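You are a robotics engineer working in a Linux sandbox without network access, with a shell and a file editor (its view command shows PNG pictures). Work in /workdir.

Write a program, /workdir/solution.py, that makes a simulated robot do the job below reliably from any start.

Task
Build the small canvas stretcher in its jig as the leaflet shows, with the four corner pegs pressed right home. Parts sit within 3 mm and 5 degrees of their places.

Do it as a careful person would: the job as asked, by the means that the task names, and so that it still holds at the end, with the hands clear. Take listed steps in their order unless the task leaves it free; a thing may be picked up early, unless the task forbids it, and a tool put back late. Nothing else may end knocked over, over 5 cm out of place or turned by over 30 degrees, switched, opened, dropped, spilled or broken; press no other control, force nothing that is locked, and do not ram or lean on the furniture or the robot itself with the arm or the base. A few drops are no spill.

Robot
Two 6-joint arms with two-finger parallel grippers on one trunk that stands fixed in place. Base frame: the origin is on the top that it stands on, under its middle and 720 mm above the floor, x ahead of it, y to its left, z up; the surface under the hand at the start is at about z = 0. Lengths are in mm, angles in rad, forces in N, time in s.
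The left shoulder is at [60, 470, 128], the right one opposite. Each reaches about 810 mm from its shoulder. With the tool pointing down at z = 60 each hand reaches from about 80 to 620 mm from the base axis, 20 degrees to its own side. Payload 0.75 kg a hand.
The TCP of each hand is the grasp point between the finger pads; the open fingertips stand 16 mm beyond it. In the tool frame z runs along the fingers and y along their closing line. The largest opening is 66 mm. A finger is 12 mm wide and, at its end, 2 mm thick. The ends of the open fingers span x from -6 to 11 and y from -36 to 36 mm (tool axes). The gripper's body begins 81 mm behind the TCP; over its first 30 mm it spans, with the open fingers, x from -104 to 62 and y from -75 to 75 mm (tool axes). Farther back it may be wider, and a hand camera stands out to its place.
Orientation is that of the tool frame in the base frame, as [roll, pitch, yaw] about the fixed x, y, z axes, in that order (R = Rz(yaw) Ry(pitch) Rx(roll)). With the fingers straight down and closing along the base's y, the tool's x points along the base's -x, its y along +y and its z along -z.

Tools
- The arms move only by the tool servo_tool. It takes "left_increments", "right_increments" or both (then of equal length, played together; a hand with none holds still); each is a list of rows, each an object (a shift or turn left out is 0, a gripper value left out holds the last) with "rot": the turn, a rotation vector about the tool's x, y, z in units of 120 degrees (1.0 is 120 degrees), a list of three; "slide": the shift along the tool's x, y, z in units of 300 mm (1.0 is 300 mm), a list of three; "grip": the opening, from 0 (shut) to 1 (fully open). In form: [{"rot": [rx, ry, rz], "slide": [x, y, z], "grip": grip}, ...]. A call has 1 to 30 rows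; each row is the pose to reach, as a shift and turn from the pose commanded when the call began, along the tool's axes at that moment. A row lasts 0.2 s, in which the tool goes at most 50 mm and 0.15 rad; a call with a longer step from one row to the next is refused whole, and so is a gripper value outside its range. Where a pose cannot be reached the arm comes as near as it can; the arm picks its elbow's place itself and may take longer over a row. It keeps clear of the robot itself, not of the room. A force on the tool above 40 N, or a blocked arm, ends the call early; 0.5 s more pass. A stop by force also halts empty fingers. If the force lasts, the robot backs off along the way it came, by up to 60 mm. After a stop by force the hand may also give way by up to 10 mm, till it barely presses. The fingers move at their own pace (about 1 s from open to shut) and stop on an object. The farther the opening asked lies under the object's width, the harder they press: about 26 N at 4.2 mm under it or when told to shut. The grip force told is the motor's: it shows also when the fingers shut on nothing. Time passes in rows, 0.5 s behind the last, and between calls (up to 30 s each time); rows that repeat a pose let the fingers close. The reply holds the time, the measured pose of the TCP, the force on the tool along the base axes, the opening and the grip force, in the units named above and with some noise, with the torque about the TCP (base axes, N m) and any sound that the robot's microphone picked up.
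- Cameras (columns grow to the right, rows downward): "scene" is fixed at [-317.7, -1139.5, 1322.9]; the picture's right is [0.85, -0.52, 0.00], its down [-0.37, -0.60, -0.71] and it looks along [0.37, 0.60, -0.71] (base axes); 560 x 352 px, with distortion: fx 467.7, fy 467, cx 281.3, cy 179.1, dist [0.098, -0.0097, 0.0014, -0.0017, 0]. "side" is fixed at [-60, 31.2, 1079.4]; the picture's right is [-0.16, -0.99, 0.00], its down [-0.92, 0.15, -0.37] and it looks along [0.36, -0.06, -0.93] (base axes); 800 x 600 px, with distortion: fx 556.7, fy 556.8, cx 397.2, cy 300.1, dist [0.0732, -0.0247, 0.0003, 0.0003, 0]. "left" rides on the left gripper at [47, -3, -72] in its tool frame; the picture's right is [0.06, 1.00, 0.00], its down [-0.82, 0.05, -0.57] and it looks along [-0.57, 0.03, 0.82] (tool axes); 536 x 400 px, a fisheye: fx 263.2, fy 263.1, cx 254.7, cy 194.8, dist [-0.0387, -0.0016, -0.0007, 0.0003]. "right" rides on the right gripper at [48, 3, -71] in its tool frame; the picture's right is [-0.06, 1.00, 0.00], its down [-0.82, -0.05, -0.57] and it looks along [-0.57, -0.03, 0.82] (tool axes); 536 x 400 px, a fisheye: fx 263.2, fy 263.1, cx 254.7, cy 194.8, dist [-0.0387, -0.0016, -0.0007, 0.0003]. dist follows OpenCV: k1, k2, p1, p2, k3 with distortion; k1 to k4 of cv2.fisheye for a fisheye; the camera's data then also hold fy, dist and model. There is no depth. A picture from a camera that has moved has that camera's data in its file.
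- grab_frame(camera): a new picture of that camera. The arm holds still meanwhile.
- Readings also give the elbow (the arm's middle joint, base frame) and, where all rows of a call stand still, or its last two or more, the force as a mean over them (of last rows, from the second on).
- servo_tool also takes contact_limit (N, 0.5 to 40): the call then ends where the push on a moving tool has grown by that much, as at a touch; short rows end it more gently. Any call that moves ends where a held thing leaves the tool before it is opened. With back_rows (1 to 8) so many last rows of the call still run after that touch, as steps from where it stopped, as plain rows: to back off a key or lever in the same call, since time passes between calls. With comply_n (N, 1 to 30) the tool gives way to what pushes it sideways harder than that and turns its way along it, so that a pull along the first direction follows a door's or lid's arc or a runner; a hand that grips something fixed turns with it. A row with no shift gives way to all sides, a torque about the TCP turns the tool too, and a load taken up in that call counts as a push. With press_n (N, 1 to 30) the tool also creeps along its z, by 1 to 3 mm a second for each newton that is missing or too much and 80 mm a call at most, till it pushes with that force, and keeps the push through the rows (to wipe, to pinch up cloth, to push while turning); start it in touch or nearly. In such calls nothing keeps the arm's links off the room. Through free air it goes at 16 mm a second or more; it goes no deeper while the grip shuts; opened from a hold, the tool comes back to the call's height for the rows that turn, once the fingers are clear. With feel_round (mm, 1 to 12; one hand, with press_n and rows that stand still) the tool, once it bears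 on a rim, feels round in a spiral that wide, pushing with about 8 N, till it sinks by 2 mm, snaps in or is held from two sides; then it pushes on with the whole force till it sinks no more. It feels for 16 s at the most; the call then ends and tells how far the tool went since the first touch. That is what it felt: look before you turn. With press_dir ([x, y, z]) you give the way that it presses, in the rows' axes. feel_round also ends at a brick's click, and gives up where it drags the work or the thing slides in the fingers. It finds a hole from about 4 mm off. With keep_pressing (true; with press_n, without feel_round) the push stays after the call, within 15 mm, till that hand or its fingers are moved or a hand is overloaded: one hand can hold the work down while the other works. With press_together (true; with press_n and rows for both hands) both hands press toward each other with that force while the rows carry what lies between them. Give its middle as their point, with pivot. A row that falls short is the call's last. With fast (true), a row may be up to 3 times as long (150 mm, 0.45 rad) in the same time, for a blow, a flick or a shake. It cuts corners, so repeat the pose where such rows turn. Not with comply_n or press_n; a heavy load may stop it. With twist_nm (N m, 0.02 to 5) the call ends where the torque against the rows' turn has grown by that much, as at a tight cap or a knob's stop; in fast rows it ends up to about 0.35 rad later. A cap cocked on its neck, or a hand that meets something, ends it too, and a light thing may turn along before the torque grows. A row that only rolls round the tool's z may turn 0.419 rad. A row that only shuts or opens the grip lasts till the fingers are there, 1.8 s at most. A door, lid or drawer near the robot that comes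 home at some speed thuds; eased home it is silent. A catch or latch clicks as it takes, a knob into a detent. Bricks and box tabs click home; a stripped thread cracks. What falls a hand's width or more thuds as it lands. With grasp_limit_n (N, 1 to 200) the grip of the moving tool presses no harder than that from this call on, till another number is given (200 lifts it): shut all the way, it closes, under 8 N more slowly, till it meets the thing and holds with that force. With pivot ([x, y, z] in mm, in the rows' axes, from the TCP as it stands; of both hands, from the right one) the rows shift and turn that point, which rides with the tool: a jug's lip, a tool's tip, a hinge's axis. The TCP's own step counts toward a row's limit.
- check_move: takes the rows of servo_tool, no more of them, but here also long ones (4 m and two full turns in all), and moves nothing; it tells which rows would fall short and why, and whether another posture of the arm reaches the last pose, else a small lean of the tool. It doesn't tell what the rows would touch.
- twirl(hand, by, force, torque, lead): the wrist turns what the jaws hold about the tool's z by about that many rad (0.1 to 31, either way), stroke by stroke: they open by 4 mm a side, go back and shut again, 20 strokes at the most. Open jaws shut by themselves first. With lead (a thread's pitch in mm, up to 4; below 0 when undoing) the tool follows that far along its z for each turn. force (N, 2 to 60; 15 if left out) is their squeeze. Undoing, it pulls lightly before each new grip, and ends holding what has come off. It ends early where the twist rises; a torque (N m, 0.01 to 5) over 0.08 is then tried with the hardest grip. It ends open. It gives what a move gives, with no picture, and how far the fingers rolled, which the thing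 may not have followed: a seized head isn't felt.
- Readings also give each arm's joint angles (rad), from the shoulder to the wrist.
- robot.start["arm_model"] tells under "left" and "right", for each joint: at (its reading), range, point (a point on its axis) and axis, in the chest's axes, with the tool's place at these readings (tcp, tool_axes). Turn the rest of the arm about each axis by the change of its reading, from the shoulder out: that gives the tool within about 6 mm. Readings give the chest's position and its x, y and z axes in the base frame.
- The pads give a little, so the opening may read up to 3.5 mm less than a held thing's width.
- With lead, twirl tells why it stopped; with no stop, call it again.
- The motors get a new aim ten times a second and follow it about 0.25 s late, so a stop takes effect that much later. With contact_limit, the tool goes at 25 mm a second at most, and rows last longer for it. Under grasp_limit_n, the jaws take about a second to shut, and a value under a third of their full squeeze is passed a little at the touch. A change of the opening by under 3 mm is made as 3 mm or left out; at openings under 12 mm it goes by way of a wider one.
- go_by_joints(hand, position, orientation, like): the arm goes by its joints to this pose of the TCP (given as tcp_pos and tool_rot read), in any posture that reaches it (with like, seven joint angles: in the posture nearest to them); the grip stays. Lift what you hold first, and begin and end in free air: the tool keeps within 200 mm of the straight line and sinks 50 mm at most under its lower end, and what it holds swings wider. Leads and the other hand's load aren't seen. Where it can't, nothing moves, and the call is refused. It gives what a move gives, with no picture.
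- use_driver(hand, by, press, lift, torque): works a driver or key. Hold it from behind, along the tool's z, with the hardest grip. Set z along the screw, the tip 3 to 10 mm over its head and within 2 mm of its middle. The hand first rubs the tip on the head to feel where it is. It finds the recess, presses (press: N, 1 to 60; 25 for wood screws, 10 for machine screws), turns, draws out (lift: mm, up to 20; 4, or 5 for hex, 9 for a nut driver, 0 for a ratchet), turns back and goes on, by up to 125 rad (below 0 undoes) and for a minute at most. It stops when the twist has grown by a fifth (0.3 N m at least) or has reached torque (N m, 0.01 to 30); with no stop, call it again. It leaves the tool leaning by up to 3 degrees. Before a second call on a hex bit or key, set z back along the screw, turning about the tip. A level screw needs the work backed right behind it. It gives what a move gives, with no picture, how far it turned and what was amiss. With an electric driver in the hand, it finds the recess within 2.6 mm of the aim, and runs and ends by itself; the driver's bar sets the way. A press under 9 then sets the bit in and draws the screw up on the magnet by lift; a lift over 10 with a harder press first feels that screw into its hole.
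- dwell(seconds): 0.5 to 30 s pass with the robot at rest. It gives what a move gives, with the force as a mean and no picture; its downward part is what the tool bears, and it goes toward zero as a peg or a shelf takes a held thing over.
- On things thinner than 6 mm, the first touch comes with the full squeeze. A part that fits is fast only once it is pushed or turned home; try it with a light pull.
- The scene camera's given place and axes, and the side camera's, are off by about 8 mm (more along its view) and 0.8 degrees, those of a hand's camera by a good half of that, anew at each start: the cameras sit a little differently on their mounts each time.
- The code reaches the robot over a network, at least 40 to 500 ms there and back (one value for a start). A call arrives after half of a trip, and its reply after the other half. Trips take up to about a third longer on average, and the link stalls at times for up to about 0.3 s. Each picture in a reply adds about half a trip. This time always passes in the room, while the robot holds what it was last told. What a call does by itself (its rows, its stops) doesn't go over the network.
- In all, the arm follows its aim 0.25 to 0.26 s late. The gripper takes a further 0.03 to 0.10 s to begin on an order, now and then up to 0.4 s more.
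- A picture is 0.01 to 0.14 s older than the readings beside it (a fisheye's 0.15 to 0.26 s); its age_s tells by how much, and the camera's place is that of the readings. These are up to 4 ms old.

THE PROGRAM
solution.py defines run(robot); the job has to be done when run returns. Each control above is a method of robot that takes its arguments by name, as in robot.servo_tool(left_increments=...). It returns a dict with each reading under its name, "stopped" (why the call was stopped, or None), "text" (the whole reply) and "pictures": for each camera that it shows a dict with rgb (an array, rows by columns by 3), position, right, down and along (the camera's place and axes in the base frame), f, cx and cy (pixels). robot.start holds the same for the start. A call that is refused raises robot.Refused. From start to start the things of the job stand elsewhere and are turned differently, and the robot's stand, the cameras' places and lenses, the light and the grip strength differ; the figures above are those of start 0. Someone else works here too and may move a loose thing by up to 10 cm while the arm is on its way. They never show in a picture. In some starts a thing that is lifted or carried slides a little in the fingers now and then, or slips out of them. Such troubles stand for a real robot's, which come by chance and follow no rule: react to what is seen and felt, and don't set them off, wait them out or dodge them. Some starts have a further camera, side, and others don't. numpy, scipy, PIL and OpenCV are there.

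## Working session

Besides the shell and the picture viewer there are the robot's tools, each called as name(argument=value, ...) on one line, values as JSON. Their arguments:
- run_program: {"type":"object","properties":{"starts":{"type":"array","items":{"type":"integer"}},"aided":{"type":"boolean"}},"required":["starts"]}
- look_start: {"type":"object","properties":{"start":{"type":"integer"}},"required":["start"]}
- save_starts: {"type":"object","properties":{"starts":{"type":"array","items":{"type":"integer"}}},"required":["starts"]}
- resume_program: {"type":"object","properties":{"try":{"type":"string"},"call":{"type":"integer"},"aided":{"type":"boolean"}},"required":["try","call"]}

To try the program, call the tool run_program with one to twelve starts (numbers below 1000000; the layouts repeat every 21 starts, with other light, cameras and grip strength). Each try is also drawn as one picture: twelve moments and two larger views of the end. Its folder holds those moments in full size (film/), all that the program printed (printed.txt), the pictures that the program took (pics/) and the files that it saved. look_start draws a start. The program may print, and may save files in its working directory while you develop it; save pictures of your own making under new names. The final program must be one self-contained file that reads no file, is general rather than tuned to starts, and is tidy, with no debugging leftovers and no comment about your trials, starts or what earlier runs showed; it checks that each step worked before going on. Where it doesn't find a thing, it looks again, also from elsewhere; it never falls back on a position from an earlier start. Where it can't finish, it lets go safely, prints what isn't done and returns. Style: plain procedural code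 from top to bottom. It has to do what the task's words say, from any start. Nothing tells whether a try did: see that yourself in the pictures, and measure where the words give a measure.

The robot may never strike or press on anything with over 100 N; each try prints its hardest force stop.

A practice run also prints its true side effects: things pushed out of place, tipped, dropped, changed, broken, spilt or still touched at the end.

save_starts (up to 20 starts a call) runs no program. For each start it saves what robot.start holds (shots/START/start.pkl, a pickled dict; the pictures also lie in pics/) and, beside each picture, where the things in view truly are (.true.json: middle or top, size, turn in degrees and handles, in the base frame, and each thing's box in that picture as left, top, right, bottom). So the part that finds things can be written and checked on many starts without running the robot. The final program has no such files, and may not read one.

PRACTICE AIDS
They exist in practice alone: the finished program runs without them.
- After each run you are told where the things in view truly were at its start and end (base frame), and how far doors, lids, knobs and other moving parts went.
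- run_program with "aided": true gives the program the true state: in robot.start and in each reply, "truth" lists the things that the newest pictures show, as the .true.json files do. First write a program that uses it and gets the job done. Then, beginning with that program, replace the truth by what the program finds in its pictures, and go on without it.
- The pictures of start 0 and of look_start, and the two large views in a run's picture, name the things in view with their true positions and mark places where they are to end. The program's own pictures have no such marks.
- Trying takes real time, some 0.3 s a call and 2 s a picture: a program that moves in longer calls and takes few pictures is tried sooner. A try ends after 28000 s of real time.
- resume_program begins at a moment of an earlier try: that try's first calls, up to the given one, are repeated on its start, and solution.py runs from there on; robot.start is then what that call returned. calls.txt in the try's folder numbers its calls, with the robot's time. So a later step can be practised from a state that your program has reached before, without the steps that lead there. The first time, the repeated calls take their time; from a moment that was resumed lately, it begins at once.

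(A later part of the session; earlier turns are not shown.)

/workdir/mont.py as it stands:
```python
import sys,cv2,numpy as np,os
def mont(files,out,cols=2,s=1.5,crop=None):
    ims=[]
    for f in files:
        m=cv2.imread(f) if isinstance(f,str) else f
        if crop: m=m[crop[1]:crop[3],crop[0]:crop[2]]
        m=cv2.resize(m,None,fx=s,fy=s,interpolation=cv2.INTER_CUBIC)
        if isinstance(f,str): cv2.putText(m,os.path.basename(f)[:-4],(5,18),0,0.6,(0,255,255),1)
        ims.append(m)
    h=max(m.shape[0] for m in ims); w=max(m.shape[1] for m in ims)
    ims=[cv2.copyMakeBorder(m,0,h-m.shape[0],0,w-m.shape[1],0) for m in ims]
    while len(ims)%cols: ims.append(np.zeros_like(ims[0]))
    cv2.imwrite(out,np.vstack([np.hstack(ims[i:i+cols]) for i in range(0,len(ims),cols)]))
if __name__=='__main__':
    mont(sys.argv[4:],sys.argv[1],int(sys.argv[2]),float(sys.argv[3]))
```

View /workdir/w/a.png

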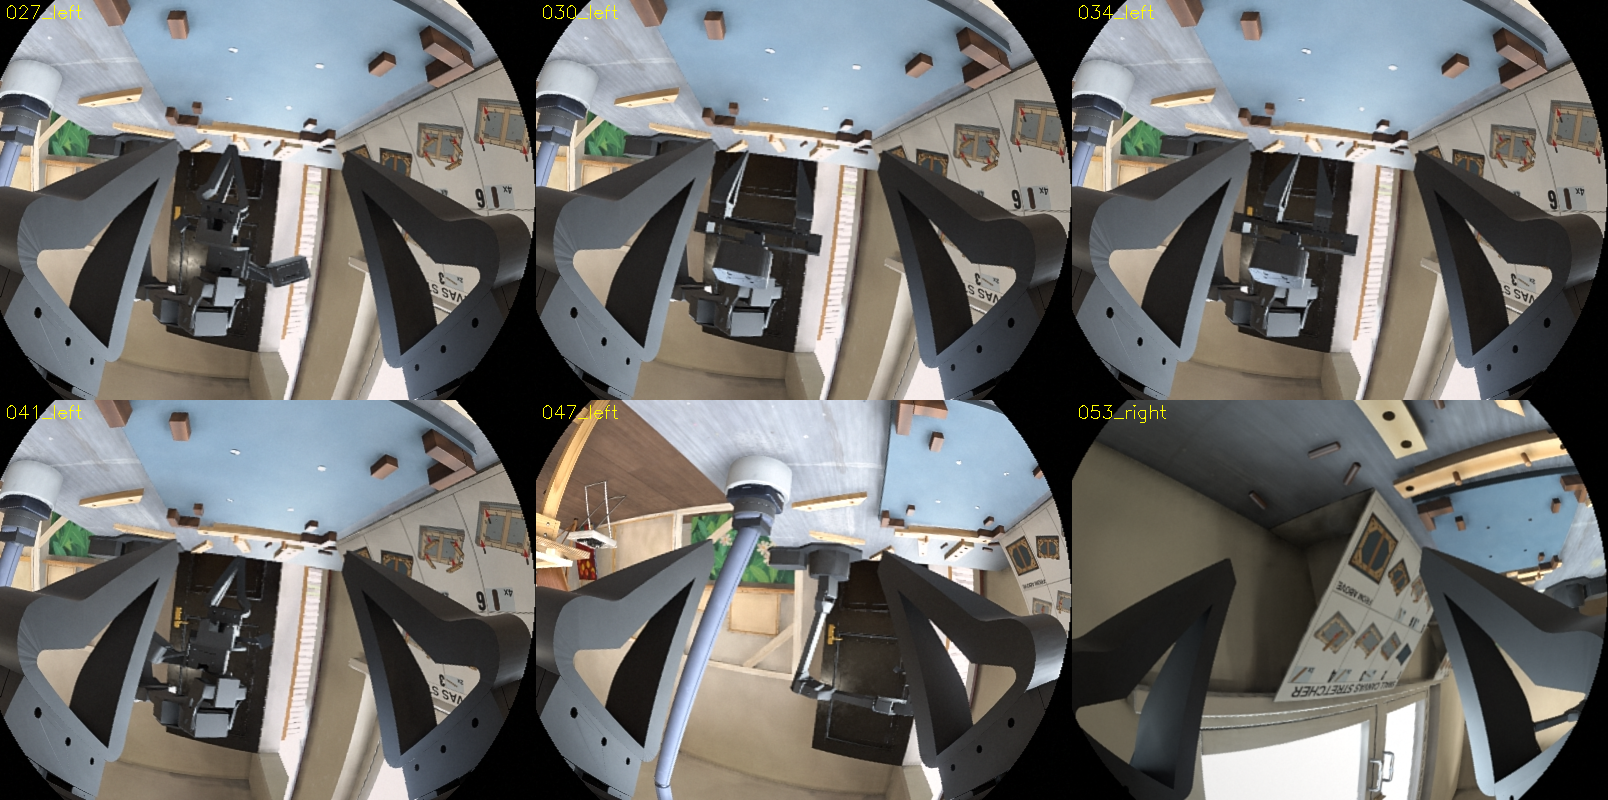

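```bash
cd /workdir; ls; wc -l src/*.py *.py; cat src/a_geom.py src/b_shapes.py src/c_edges.py
```

```text
an3.py
ba.py
ba2.py
cal.py
e2.py
e3.py
e4.py
fing.py
fing2.py
k2.py
kfit.py
kin.py
mont.py
pics
rect.py
runs
shots
solution.py
src
start0
w
   57 src/a_geom.py
   44 src/b_shapes.py
  147 src/c_edges.py
   16 an3.py
   67 ba.py
   75 ba2.py
   33 cal.py
   29 e2.py
   25 e3.py
   26 e4.py
   43 fing.py
   48 fing2.py
    9 k2.py
   44 kfit.py
   42 kin.py
   15 mont.py
   20 rect.py
   68 solution.py
  808 total
import cv2
import numpy as np
from scipy.spatial.transform import Rotation

HANDS = ("left", "right")
UP = np.array([0.0, 0.0, 1.0])
DEG = np.pi / 180


# ---------------------------------------------------------------- poses (4 x 4, mm)

def pose(place=(0, 0, 0), axes=None):
    T = np.eye(4)
    T[:3, 3] = place
    if axes is not None:
        T[:3, :3] = axes
    return T


def turn(vector):
    return cv2.Rodrigues(np.array(vector, float))[0]


def turn_of(axes):
    return Rotation.from_matrix(axes).as_rotvec()


def flat(x, y, z=0.0, yaw=0.0):
    return pose((x, y, z), turn((0, 0, yaw)))


def yaw_of(T):
    return np.arctan2(T[1, 0], T[0, 0])


def wrap(angle, period=2 * np.pi):
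    return (angle + period / 2) % period - period / 2


def inverse(T):
    return pose(-T[:3, :3].T @ T[:3, 3], T[:3, :3].T)


def carry(T, points):
    return np.asarray(points, float) @ T[:3, :3].T + T[:3, 3]


def nudge(step):
    return pose(step[:3], turn(step[3:]))


def step_of(T):
    return np.r_[T[:3, 3], turn_of(T[:3, :3])]


def unit(v):
    return v / np.maximum(np.linalg.norm(v, axis=-1, keepdims=True), 1e-9)


# ---------------------------------------------------------------- shapes of the kit and the fingers

TABLE, PLATE, WOOD, WALNUT, BORE, FINGER, CHERRY, PAPER = range(8)
# Rough (brightness, warmth) of each paint on an upward and on a sideways face.
TINT = np.array([[(115, 0), (115, 0)], [(115, -40), (70, -20)], [(190, 95), (120, 75)], [(100, 35), (55, 35)],
                 [(45, 25), (45, 25)], [(45, 0), (45, 0)], [(150, 90), (100, 70)], [(170, 35), (170, 35)]], float)


def box(x0, x1, y0, y1, z0, z1, paint):
    (x0, x1), (y0, y1) = sorted((x0, x1)), sorted((y0, y1))
    return [(x0, y0), (x1, y0), (x1, y1), (x0, y1)], z0, z1, paint


def make_shape(prisms=(), rods=(), bores=()):
    """Upright prisms, upright rods (x, y, radius, z0, z1, paint) and the mouths of bores (x, y, radius, z)."""
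    solids, points, tangents = [], [], []
    ring = np.arange(24) * np.pi / 12
    ring = np.c_[np.cos(ring), np.sin(ring)]
    rounds = [((x, y) + r * ring[::2], z0, z1, paint) for x, y, r, z0, z1, paint in rods]
    for number, (corners, z0, z1, paint) in enumerate(list(prisms) + rounds):
        corners = np.array(corners, float)
        ahead = np.roll(corners, -1, 0)
        out = unit(ahead - corners) @ [[0, -1], [1, 0]]
        normals = np.r_[np.c_[out, 0 * out[:, 0]], [UP, -UP]]
        offsets = np.r_[(out * corners).sum(1), z1, -z0]
        faces = np.round(normals @ (310, 73, 17) + offsets * 7.3) * 8 + paint
        if number >= len(prisms):
            faces[:-2] = faces[0]
        middle = np.r_[corners.mean(0), (z0 + z1) / 2]
        radius = np.hypot(np.linalg.norm(corners - middle[:2], axis=1).max(), (z1 - z0) / 2)
        solids.append((normals, offsets, faces, paint, middle, radius))
        for a, b in zip(corners, ahead) if number < len(prisms) else ():
            for start, end in (((*a, z0), (*b, z0)), ((*a, z1), (*b, z1)), ((*a, z0), (*a, z1))):
                along = np.subtract(end, start)
                count = max(2, round(np.linalg.norm(along) / 2.5))
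                points.append(start + np.outer((np.arange(count) + 0.5) / count, along))
                tangents.append(np.tile(unit(along), (count, 1)))
    for x, y, r, z in [(x, y, r, z) for x, y, r, z0, z1, _ in rods for z in (z0, z1)] + list(bores):
        points.append(np.c_[(x, y) + r * ring, np.full(len(ring), z)])
        tangents.append(np.c_[-ring[:, 1], ring[:, 0], np.zeros(len(ring))])
    return dict(solids=solids, prisms=list(prisms) + rounds, rods=list(rods), bores=list(bores),
                points=np.concatenate(points), tangents=np.concatenate(tangents))


# ---------------------------------------------------------------- pictures

def to_pixels(lens, points):
    fx, fy, cx, cy, k = lens
    r = np.maximum(np.hypot(points[..., 0], points[..., 1]), 1e-9)
    angle = np.arctan2(r, points[..., 2])
    scale = angle * np.polyval([k[3], k[2], k[1], k[0], 1], angle ** 2) / r
    return np.stack([fx * points[..., 0] * scale + cx, fy * points[..., 1] * scale + cy], -1)


def to_rays(lens, pixels):
    fx, fy, cx, cy, k = lens
    x, y = (pixels[..., 0] - cx) / fx, (pixels[..., 1] - cy) / fy
    angle = r = np.maximum(np.hypot(x, y), 1e-9)
    for _ in range(5):
        angle = r / np.polyval([k[3], k[2], k[1], k[0], 1], angle ** 2)
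    return np.stack([x / r * np.sin(angle), y / r * np.sin(angle), np.cos(angle)], -1)


def sample(image, pixels):
    """The image at these pixels (rows by columns by 2)."""
    return cv2.remap(image, pixels.astype(np.float32), None, cv2.INTER_LINEAR, borderMode=cv2.BORDER_REPLICATE)


def make_view(picture):
    """Brightness and warmth (red less blue) of a hand camera's picture, with its lens."""
    rgb = np.asarray(picture["rgb"], np.float32)
    lens = (picture["f"], picture["fy"], picture["cx"], picture["cy"], list(picture["dist"]))
    light = (rgb / 255) ** GAMMA
    tint = np.dstack([light @ np.float32([0.3, 0.55, 0.15]), light[..., 0] - 0.85 * light[..., 2]])
    return dict(rgb=rgb, lens=lens, tint=cv2.GaussianBlur(tint, (0, 0), 0.7))


def finger_outline(opening, side):
    """A finger's outline as its hand's camera sees it (tool axes): from the knuckle over the tip to the root."""
    return (np.array([(14.55, 17.6, -20), (7.43, 1.9, 16), (7.43, 0, 16), (-2.43, 0, 16), (-11.15, 2.4, -8),
                      (-21.1, 5.15, -35), (-32, 8.2, -65)]) + (0, opening / 2, 0)) * (1, side, 1)


def mark_room(view, mount, opening):
    """For each pixel, how far it is from the fingers and from the rim of the lens."""
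    rows, columns = view["rgb"].shape[:2]
    free = np.zeros((rows, columns), np.uint8)
    cv2.circle(free, np.int32(view["lens"][2:4]), int(0.98 * view["lens"][0]), 1, -1)
    free[[0, -1]] = free[:, [0, -1]] = 0
    for side in (-1, 1):
        line = finger_outline(opening, side)
        line = np.r_[line[:1] + [(0, 150 * side, 0), (0, 12 * side, 0)], line, line[-1:] + (0, 150 * side, 0)]
        line = np.concatenate([np.linspace(a, b, 8) for a, b in zip(line, line[1:])])
        cv2.fillPoly(free, [np.int32(np.round(to_pixels(view["lens"], carry(inverse(mount), line))))], 0)
    view["room"] = cv2.distanceTransform(free, cv2.DIST_L2, 3)


def cast(rays, bodies):
    """What camera rays meet first among bodies (shape, pose in the camera): depth, body, face, paint, sideways."""
    depth = np.full(len(rays), 1e5)
    body, face = np.full(len(rays), -1), np.zeros(len(rays))
    paint, sideways = np.full(len(rays), TABLE), np.zeros(len(rays), int)
    for number, (shape, T) in enumerate(bodies):
        eye, ways = -T[:3, :3].T @ T[:3, 3], rays @ T[:3, :3]
        for normals, offsets, faces, colour, middle, radius in shape["solids"]:
            gap = np.linalg.norm(middle - eye)
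            near = np.flatnonzero(ways @ (middle - eye) > (np.sqrt(gap ** 2 - radius ** 2) if gap > radius else -gap))
            if not len(near):
                continue
            slope = ways[near] @ normals.T + 1e-12
            reach = (offsets - normals @ eye) / slope
            entries = np.where(slope < 0, reach, -1e9)
            side, entry = entries.argmax(1), entries.max(1)
            met = (entry > 0) & (entry < np.where(slope > 0, reach, 1e9).min(1)) & (entry < depth[near] - 1e-6)
            near, side = near[met], side[met]
            depth[near], body[near], face[near], paint[near] = entry[met], number, faces[side], colour
            sideways[near] = np.abs(normals[side, 2]) < 0.5
        mine = np.flatnonzero(body == number)
        spots = eye + ways[mine] * depth[mine, None]
        for x, y, r, z in shape["bores"]:
            inside = mine[(np.hypot(spots[:, 0] - x, spots[:, 1] - y) < r) & (np.abs(spots[:, 2] - z) < 0.01)]
            face[inside], paint[inside] = 0.5, BORE
    return depth, body, face, paint, sideways


def edge_points(shape, T):
    """The shape's edges, with the flanks of its rods as the camera sees them."""
    points, tangents = [shape["points"]], [shape["tangents"]]
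    eye = inverse(T)[:3, 3]
    for x, y, r, z0, z1, _ in shape["rods"]:
        gap = np.hypot(eye[0] - x, eye[1] - y)
        heights = np.arange(z0 + 0.75, z1, 1.5)
        for sign in (-1, 1) if gap > 1.5 * r else ():
            angle = np.arctan2(eye[1] - y, eye[0] - x) + sign * np.arccos(r / gap)
            points.append(np.outer(heights, UP) + (x + r * np.cos(angle), y + r * np.sin(angle), 0))
            tangents.append(np.tile(UP, (len(heights), 1)))
    return np.concatenate(points), np.concatenate(tangents)


def clear_edges(view, bodies, wanted, clear=3.0):
    """Points on the wanted bodies' edges that lie in plain sight, with the step in tint to expect across each."""
    lens, found = view["lens"], []
    for number in wanted:
        shape, T = bodies[number]
        points, tangents = edge_points(shape, T)
        seen = carry(T, points)
        pixels = to_pixels(lens, seen)
        along = to_pixels(lens, seen + tangents @ T[:3, :3].T) - pixels
        keep = (sample(view["room"], pixels[None])[0] > 4.5) & (seen[:, 2] > 5) & (np.linalg.norm(along, axis=1) > 0.15)
        found.append(np.c_[np.full(len(points), number), points, pixels, unit(along) @ [[0, 1], [-1, 0]],
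                           np.linalg.norm(seen, axis=1)][keep])
    found = np.concatenate(found)
    pixels, across = found[:, 4:6], found[:, 6:8]
    probes = pixels + across * np.array([-clear, -0.4, 0.4, clear])[:, None, None]
    depth, body, face, paint, sideways = (a.reshape(4, -1) for a in cast(to_rays(lens, probes).reshape(-1, 3), bodies))
    same = (body[1:] == body[:-1]) & (face[1:] == face[:-1])
    own = (body[1:3] == found[:, 0]) & (np.abs(depth[1:3] - found[:, 8]) < 1.5 + 0.015 * found[:, 8])
    contrast = TINT[paint[2], sideways[2]] - TINT[paint[1], sideways[1]]
    keep = same[0] & ~same[1] & same[2] & own.any(0) & (np.abs(contrast).max(1) > 25)
    keep = np.flatnonzero(keep)
    cells = np.c_[found[keep, 0], np.floor(pixels[keep] / 2.5)]
    keep = keep[np.unique(cells, axis=0, return_index=True)[1]]
    return dict(body=found[keep, 0].astype(int), point=found[keep, 1:4], pixel=pixels[keep], across=across[keep],
                contrast=contrast[keep], crease=(paint[1] == paint[2])[keep])


def edge_peaks(view, pixels, across, contrast, reach):
    """The three best steps in tint across each edge point: how far off (pixels) and how strong."""
    offsets = np.arange(-2 * np.ceil(reach.max()) - 3, 2 * np.ceil(reach.max()) + 4) / 2
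    line = pixels[:, None] + across[:, None] * offsets[:, None]
    aside = (across @ [[0, -1], [1, 0]])[:, None]
    profile = sum(sample(view["tint"], line + k * aside) for k in (-1, 0, 1)) / 3
    slope = profile[:, 2:] - profile[:, :-2]
    rise = (slope * unit(contrast * (1, 2))[:, None]).sum(2)
    before, peak, after = rise[:, :-2], rise[:, 1:-1], rise[:, 2:]
    where = offsets[2:-2] + 0.25 * (before - after) / np.minimum(before - 2 * peak + after, -1e-6)
    strength = np.where((peak > before) & (peak >= after) & (np.abs(where) <= reach[:, None]), peak, 0)
    strength = strength * 116 / (profile[:, 2:-2, 0] + 0.01) ** 0.55
    best = np.argsort(-strength, axis=1)[:, :3]
    return np.take_along_axis(where, best, 1), np.take_along_axis(strength, best, 1)


def edge_slopes(lens, T, points, across):
    """Pixels of a body's points, and how they move across their edges with a small step of that body."""
    seen = carry(T, points)
    pixels = to_pixels(lens, seen)
    push = np.stack([((to_pixels(lens, seen + 0.01 * axis) - pixels) * across).sum(1) / 0.01
                     for axis in T[:3, :3].T], 1)
    return pixels, np.c_[push, np.cross(points, push)]
```

```bash
cd /workdir; cat kin.py cal.py ba.py
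```

```text
import numpy as np, time, pickle
from scipy.spatial.transform import Rotation as Rot
SG={'left':-1,'right':1}
SH={'left':np.array([60.,470,128]),'right':np.array([60.,-470,128])}
UP=np.array([59.55,0,300.]); FORE=300.; HAND=199.8
def Rz(a): c,s=np.cos(a),np.sin(a); return np.array([[c,-s,0],[s,c,0],[0,0,1.]])
def Ry(a): c,s=np.cos(a),np.sin(a); return np.array([[c,0,s],[0,1.,0],[-s,0,c]])
def TT(R,p):
    T=np.eye(4); T[:3,:3]=R; T[:3,3]=p; return T
def fk(h,q):
    A=Rz(q[0]); B=A@Ry(q[1]); C=B@Ry(q[2]); R=C@Rz(q[3])@Ry(q[4])@Rz(q[5])
    return TT(R,SH[h]+B@UP+C[:,2]*FORE+R[:,2]*HAND)
def ik(h,T):
    w=T[:3,3]-T[:3,2]*HAND-SH[h]; q0=np.arctan2(w[1],w[0]); r=np.hypot(w[0],w[1]); d=np.linalg.norm(w); L=np.linalg.norm(UP); a0=np.arctan2(UP[0],UP[2])
    c=(d*d-L*L-FORE**2)/(2*L*FORE)
    if abs(c)>1: return None
    e=np.arccos(c); q2=e+a0; q1=np.arctan2(r,w[2])-np.arctan2(FORE*np.sin(e),L+FORE*np.cos(e))-a0
    M=(Rz(q0)@Ry(q1+q2)).T@T[:3,:3]
    return np.array([q0,q1,q2,np.arctan2(M[1,2],M[0,2]),np.arccos(M[2,2]),np.arctan2(M[2,1],-M[2,0])])
def pose(r,h): return TT(Rot.from_euler('xyz',r[h+'_tool_rot']).as_matrix(),r[h+'_tcp_pos'])
def joints(r,h): return np.array(r[h+'_joint angles'])[[0,1,3,4,5,6]]*[SG[h],1,1,SG[h],1,SG[h]]
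def down(yaw,tilt=0,roll=0):
    return Rz(np.radians(yaw))@Ry(-np.radians(tilt))@Rot.from_euler('x',roll,degrees=True).as_matrix()@np.diag([-1.,1,-1])
S={}; CMD={}; LOG=[]
def play(robot,h,Ts,grip=None,**kw):
    rows=[]
    for T in Ts:
        D=np.linalg.inv(CMD[h])@T
        rows.append({'slide':(D[:3,3]/300).tolist(),'rot':(Rot.from_matrix(D[:3,:3]).as_rotvec()/np.radians(120)).tolist()})
        if grip is not None: rows[-1]['grip']=grip
    S['r']=robot.servo_tool(**{h+'_increments':rows},**kw); CMD[h]=Ts[-1]
    return S['r']
def goq(robot,h,q,grip=None,**kw):
    q0=ik(h,CMD[h]); n=int(np.ceil(np.abs(q-q0).sum()/0.14+np.abs(q-q0)[:3].sum()/0.2))+1
    Ts=[fk(h,q0+(q-q0)*k/n) for k in range(1,n+1)]
    for i in range(0,n,30): play(robot,h,Ts[i:i+30],grip,**kw)
def absolute(robot,h,T):
    S['r']=robot.go_by_joints(hand=h,position=T[:3,3].tolist(),orientation=Rot.from_matrix(T[:3,:3]).as_euler('xyz').tolist()); CMD[h]=T
def note(tag,h,pic=None):
    LOG.append(dict(tag=tag,h=h,cmd=CMD[h].copy(),r={k:v for k,v in S['r'].items() if k not in('pictures','text','arm_model')},pic=pic))
def snap(robot,tag,h):
    note(tag,h,robot.grab_frame(camera=h)['pictures'][h])
import pickle,glob,json,sys
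for f in ('a_geom','b_shapes','c_edges'): exec(open(f'/workdir/src/{f}.py').read())
import os; GAMMA=float(os.environ.get('GAMMA',2.2))
import kin
from mont import mont
G0=dict(px=137.,py=167.,pz=10.,ix=121.,iy=151.,th=14.,h=14.,ly=116.,lx=86.,b0=77.,b1=89.,b2=85.,b3=113.,bh=10.,
  H=18.,lap=9.,lx1=120.,notch=15.5,dr=4.,dh=34.,hr=5.5,ld=75.,sd=45.,sx1=90.,bl=75.6,bs=51.6,br=5.,bx=42.43,bz=12.,kr=6.,kz=18.,cx1=90.,pr=5.,pl=18.)
def shapes(g):
    from types import SimpleNamespace as N
    g=N(**g); S={}
    P=[box(-g.px,g.px,-g.py,g.py,0,g.pz,PLATE)]
    for a in (-1,1):
        for b in (-1,1):
            P+=[box(a*g.ix,a*(g.ix+g.th),b*g.ly,b*(g.iy+g.th),g.pz,g.pz+g.h,WALNUT),box(a*g.lx,a*g.ix,b*g.iy,b*(g.iy+g.th),g.pz,g.pz+g.h,WALNUT),box(a*g.b0,a*g.b1,b*g.b2,b*g.b3,g.pz,g.pz+g.bh,WALNUT)]
    S['jig']=make_shape(P)
    S['long']=make_shape([box(-150,150,-15,15,0,g.lap,WOOD)]+[box(a*g.notch,a*g.lx1,-15,15,g.lap,g.H,WOOD) for a in(-1,1)],[(a*g.ld,0,g.dr,g.H,g.dh,WOOD) for a in(-1,1)],[(a*135,0,g.hr,g.lap) for a in(-1,1)])
    S['short']=make_shape([box(-120,120,-15,15,g.lap,g.H,WOOD),box(-g.sx1,g.sx1,-15,15,0,g.lap,WOOD)],[(a*g.sd,0,g.dr,g.H,g.dh,WOOD) for a in(-1,1)],[(a*105,0,g.hr,g.H) for a in(-1,1)])
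    S['cross']=make_shape([box(-120,120,-15,15,g.lap,g.H,CHERRY),box(-g.cx1,g.cx1,-15,15,0,g.lap,CHERRY)])
    S['small']=make_shape([([(-g.bl,-12),(g.bl,-12),(g.bs,12),(-g.bs,12)],0,g.bz,WOOD)],[],[(a*g.bx,0,g.br,g.bz) for a in(-1,1)])
    S['block']=make_shape([box(-75,75,-18,18,0,g.kz,WOOD)],[],[(a,0,g.kr,g.kz) for a in(-60,-20,20,60)])
    S['corner']=make_shape([],[(0,0,g.pr,-g.pl,g.pl,WALNUT)])
    return S
def camT(c): return pose(c['position'],np.array([c['right'],c['down'],c['along']]).T)
def truth(i):
    T={}
    for f in glob.glob(f'/workdir/shots/{i}/pics/*.true.json'):
        for t in json.load(open(f))['things']: T[(t['name'],tuple(t['centre']))]=t
    return list(T.values())
def draw(view,E,off=None,ok=None,s=3):
    m=cv2.resize(view['rgb'][...,::-1].astype(np.uint8),None,fx=s,fy=s,interpolation=cv2.INTER_CUBIC)
    for i,p in enumerate(E['pixel']):
        cv2.circle(m,tuple(np.round((p+0.5)*s-0.5).astype(int).tolist()),1,(0,255,0) if ok is None or ok[i] else (0,0,255),-1)
    return m
from cal import *
from scipy.spatial import cKDTree
np.set_printoptions(linewidth=200,suppress=True,precision=2)
MOUNT={'left':pose([47.5,-2.8,-71.6],turn([-0.4898,-0.4619,1.4594])),'right':pose([47.5,2.8,-72.5],turn([-0.4685,-0.4982,1.5742]))}
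def mountfit(h,V):
    g=np.arange(-20,20.1,1.0); grid=np.stack(np.meshgrid(g[6:-6],g[10:-10],g),-1).reshape(-1,3); M=MOUNT[h]; sc=0
    def pts(o):
        P=[];T=[]
        for s in(-1,1):
            L=finger_outline(o,s)
            for a,n in((0,14),(2,6),(3,10),(4,10)):
                P.append(L[a]+np.linspace(.15,.85,n)[:,None]*(L[a+1]-L[a])); T.append(np.tile(unit(L[a+1]-L[a])*s,(n,1)))
        return np.concatenate(P),np.concatenate(T)
    v,o=V[-1]; P,T=pts(o); Mi=inverse(M)
    px=to_pixels(v['lens'],carry(Mi,P)); n=unit(to_pixels(v['lens'],carry(Mi,P+T))-px)@[[0,1],[-1,0]]
    px=to_pixels(v['lens'],carry(Mi,P-grid[:,None])); Y=np.log(v['tint'][...,0]+10)
    x=np.r_[grid[np.clip(sample(Y,px+2.5*n)-sample(Y,px-2.5*n),-0.2,0.6).mean(1).argmax()],0,0,0]
    from scipy.optimize import least_squares
    F=lambda x: pose(x[:3])@M@pose(axes=turn(x[3:]))
    for reach in (4,2):
        obs=[]
        for v,o in V:
            P,T=pts(o); Mi=inverse(F(x)); px=to_pixels(v['lens'],carry(Mi,P)); n=unit(to_pixels(v['lens'],carry(Mi,P+T))-px)@[[0,1],[-1,0]]
            w,s=edge_peaks(v,px,n,np.tile([1.,0],(len(P),1)),np.full(len(P),float(reach))); k=s[:,0]>8
            obs.append((v,P[k],(px+n*w[:,:1])[k],n[k]))
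        x=least_squares(lambda x:np.r_[np.concatenate([((to_pixels(v['lens'],carry(inverse(F(x)),P))-t)*n).sum(1) for v,P,t,n in obs])/.3,x/[5,5,8,.006,.006,.006]],x,loss='soft_l1',x_scale='jac').x
    print(h,x*[1,1,1,57.3,57.3,57.3])
    return F(x)
def track(v,C,bodies,wanted,reaches):
    for reach in reaches:
        B=[(s,inverse(C)@T) for s,T in bodies]
        E=clear_edges(v,B,wanted)
        if reach>4: E={k:a[~E['crease']] for k,a in E.items()}
        w,s=edge_peaks(v,E['pixel'],E['across'],E['contrast'],np.full(len(E['body']),float(reach)))
        tgt=E['pixel']+E['across']*w[:,:1]; ok=s[:,0]>4
        Pw=np.array([bodies[b][1][:3,:3]@p+bodies[b][1][:3,3] for b,p in zip(E['body'],E['point'])])
        for it in range(6):
            px,J=edge_slopes(v['lens'],inverse(C),Pw,E['across']); r=((tgt-px)*E['across']).sum(1)
            W=ok/(1+(r/max(0.5,reach/2/(1+it)))**2)
            H=J.T@(J*W[:,None])
            C=inverse(inverse(C)@nudge(np.linalg.solve(H+np.diag([1e-3]*3+[100]*3),J.T@(W*r))))
    E['tgt']=tgt; E['ok']=ok&(np.abs(r)<1.2); E['r']=r
    return C,E
if __name__=='__main__':
  S=shapes(G0); OUT={}
  for run,i in (('004_start2',2),('004_start5',5)):
    st,L=pickle.load(open(f'runs/{run}/log.pkl','rb'))
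    J=flat(330,0)
    gx,gy=np.meshgrid(np.linspace(-150,150,31),np.linspace(-180,180,37)); gp=np.c_[gx.ravel(),gy.ravel(),np.full(gx.size,10.)]
    sg=np.where((np.abs(gp[:,0])<137)&(np.abs(gp[:,1])<167),-1,1.)
    for h in HANDS:
        M=mountfit(h,[(make_view(e['pic']),e['r'][h+'_opening']) for e in L if e['h']==h and e['tag']=='grip' and e['r'][h+'_opening']>5])
        res=[]
        for e in L:
            if e['h']!=h or not e['pic'] or e['tag']=='grip': continue
            v=make_view(e['pic']); mark_room(v,M,66.)
            Tr=camT(e['pic'])@inverse(MOUNT[h]); C=Tr@M
            w=np.clip(v['tint'][...,1]/(v['tint'][...,0]+10),-0.25,0.0); w=w-(-0.125); w=cv2.GaussianBlur(w*(v['room']>2),(0,0),2)
            from scipy.optimize import minimize
            def f(x): return -(sample(w,to_pixels(v['lens'],carry(inverse(C@nudge(x*[5,5,5,.02,.02,.02]))@J,gp))[None])[0]*sg).mean()+1e-5*x@x
            x=minimize(f,np.zeros(6),method='Powell',options=dict(xtol=.05,ftol=1e-4)).x
            C2,E=track(v,C@nudge(x*[5,5,5,.02,.02,.02]),[(S['jig'],J)],[0],(12,12,8,5,3,2))
            res.append(dict(e=e,Tr=Tr,C=C2,M=M,q=E['ok'].mean()))
            if len(res)in(1,30,40) and h=='right': cv2.imwrite(f'w/t{i}_{len(res)}.png',draw(v,E,ok=E['ok']))
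        print(np.array([r['q'] for r in res]))
        OUT[i,h]=res
  pickle.dump(OUT,open('w/ba0.pkl','wb'))
```

View /workdir/start0/pics/000_side.png

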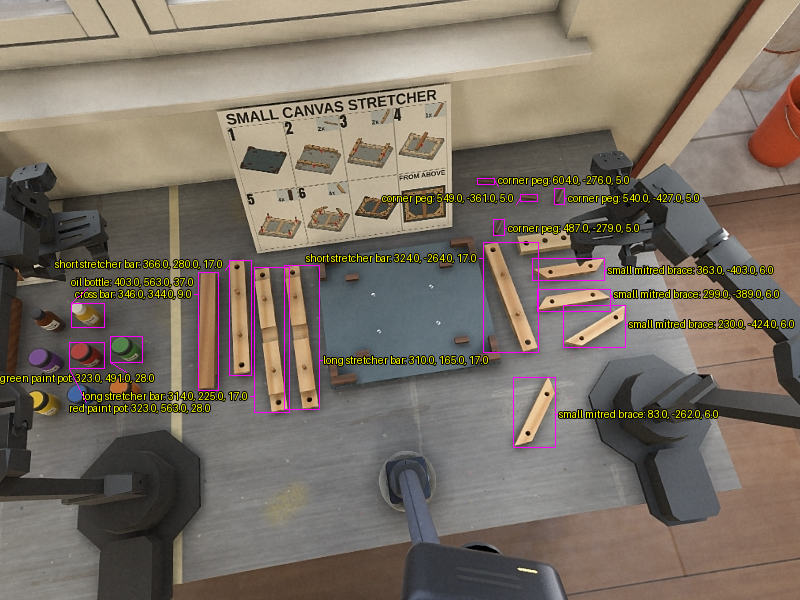

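```bash
cd /workdir; ls shots/*/pics/*side.png | tr '\n' ' '; python3 mont.py w/a.png 3 0.75 $(ls shots/{3,5,7,9,11,13,14,16,19}/pics/*side.png 2>/dev/null | head -6); python3 - <<'E'
import json,glob,collections
N=collections.defaultdict(list)
for i in range(20):
    for f in glob.glob(f'shots/{i}/pics/*.true.json'):
        for t in json.load(open(f))['things']: N[t['name']].append((i,t['centre'],t.get('size')))
for n,v in N.items(): print(n,len(v),v[0],v[-1])
print(json.load(open(f))['things'][0])
E
cat e4.py
```

```text
shots/0/pics/000_side.png shots/1/pics/000_side.png shots/10/pics/000_side.png shots/11/pics/000_side.png shots/12/pics/000_side.png shots/13/pics/000_side.png shots/14/pics/000_side.png shots/15/pics/000_side.png shots/16/pics/000_side.png shots/17/pics/000_side.png shots/18/pics/000_side.png shots/19/pics/000_side.png shots/2/pics/000_side.png shots/3/pics/000_side.png shots/4/pics/000_side.png shots/5/pics/000_side.png shots/6/pics/000_side.png shots/7/pics/000_side.png shots/8/pics/000_side.png shots/9/pics/000_side.png long stretcher bar 160 (0, [310.0, 165.0, 17.0], [300.0, 30.0, 34.0]) (19, [305.0, 176.0, 17.0], [300.0, 30.0, 34.0])
short stretcher bar 160 (0, [366.0, 280.0, 17.0], [240.0, 30.0, 34.0]) (19, [318.0, -305.0, 17.0], [240.0, 30.0, 34.0])
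cross bar 80 (0, [346.0, 344.0, 9.0], [240.0, 30.0, 18.0]) (19, [242.0, 340.0, 9.0], [240.0, 30.0, 18.0])
small mitred brace 320 (0, [83.0, -262.0, 6.0], [151.0, 24.0, 12.0]) (19, [341.0, -416.0, 6.0], [151.0, 24.0, 12.0])
corner peg 320 (0, [487.0, -279.0, 5.0], [10.0, 10.0, 36.0]) (19, [383.0, -539.0, 5.0], [10.0, 10.0, 36.0])
green paint pot 56 (0, [323.0, 491.0, 28.0], [36.0, 36.0, 56.0]) (15, [323.0, 541.0, 28.0], [36.0, 36.0, 56.0])
oil bottle 56 (0, [403.0, 563.0, 37.0], [32.0, 32.0, 74.0]) (15, [403.0, 613.0, 37.0], [32.0, 32.0, 74.0])
red paint pot 44 (0, [323.0, 563.0, 28.0], [36.0, 36.0, 56.0]) (15, [323.0, 613.0, 28.0], [36.0, 36.0, 56.0])
leaflet 24 (1, [597.0, 1.0, 133.0], [420.0, 193.0, 265.0]) (19, [596.0, -100.0, 133.0], [420.0, 193.0, 265.0])
peg block 36 (1, [411.0, -296.0, 9.0], [150.0, 36.0, 18.0]) (19, [433.0, -435.0, 9.0], [150.0, 36.0, 18.0])
{'name': 'long stretcher bar', 'centre': [321.0, 113.0, 17.0], 'size': [300.0, 30.0, 34.0], 'yaw': -2.0, 'tilt': 0, 'foot_top_z': [0.0, 34.0], 'box': [293, -11, 399, 223]}
def rows(h,Ts):
    o=[]
    for T in Ts:
        D=np.linalg.inv(CMD[h])@T
        o.append({'slide':(D[:3,3]/300).tolist(),'rot':(Rot.from_matrix(D[:3,:3]).as_rotvec()/np.radians(120)).tolist()})
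    return o
def run(robot):
    S['r']=robot.start
    for h in ('right','left'): absolute(robot,h,TT(down(0),[330,-SG[h]*430,260]))
    f=open('log.txt','w')
    def chk(h,P,R):
        r=robot.check_move(**{h+'_increments':rows(h,[TT(R,np.add(P,[0,0,150])),TT(R,P)])})
        f.write('%s %s %s\n'%(h,P,{k:v for k,v in r.items() if k!='text' or 1})); f.flush()
    for x,y in ((86,-5),(86,-40),(86,-80),(100,0),(110,0),(120,0),(140,0)): chk('right',[x,y,18],down(90))
    for yaw in (-23,157): 
        for y in (-331,-300,-270): chk('right',[12,y,18],down(yaw))
    chk('right',[641,-279,18],down(0)); chk('right',[700,-279,18],down(0))
    goq(robot,'right',ik('right',TT(down(0),[300,-60,110])))
    goq(robot,'left',ik('left',TT(down(-90,50),[300,170,130])))
    for yaw,g in ((0,1),(90,1),(90,0.4),(180,0.4),(180,0)):
        goq(robot,'right',ik('right',TT(down(yaw),[300,-60,110])),g); play(robot,'right',[CMD['right']]*3,g); snap(robot,'hand','left')
    goq(robot,'right',ik('right',TT(down(0),[330,-430,260])),1)
    goq(robot,'left',ik('left',TT(down(-110,45),[130,250,200]))); snap(robot,'pole','left')
    goq(robot,'left',ik('left',TT(down(0),[330,430,260])))
    goq(robot,'right',ik('right',TT(down(50,45),[450,-400,220]))); snap(robot,'wall','right')
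    pickle.dump((None,LOG),open('log.pkl','wb'))
```

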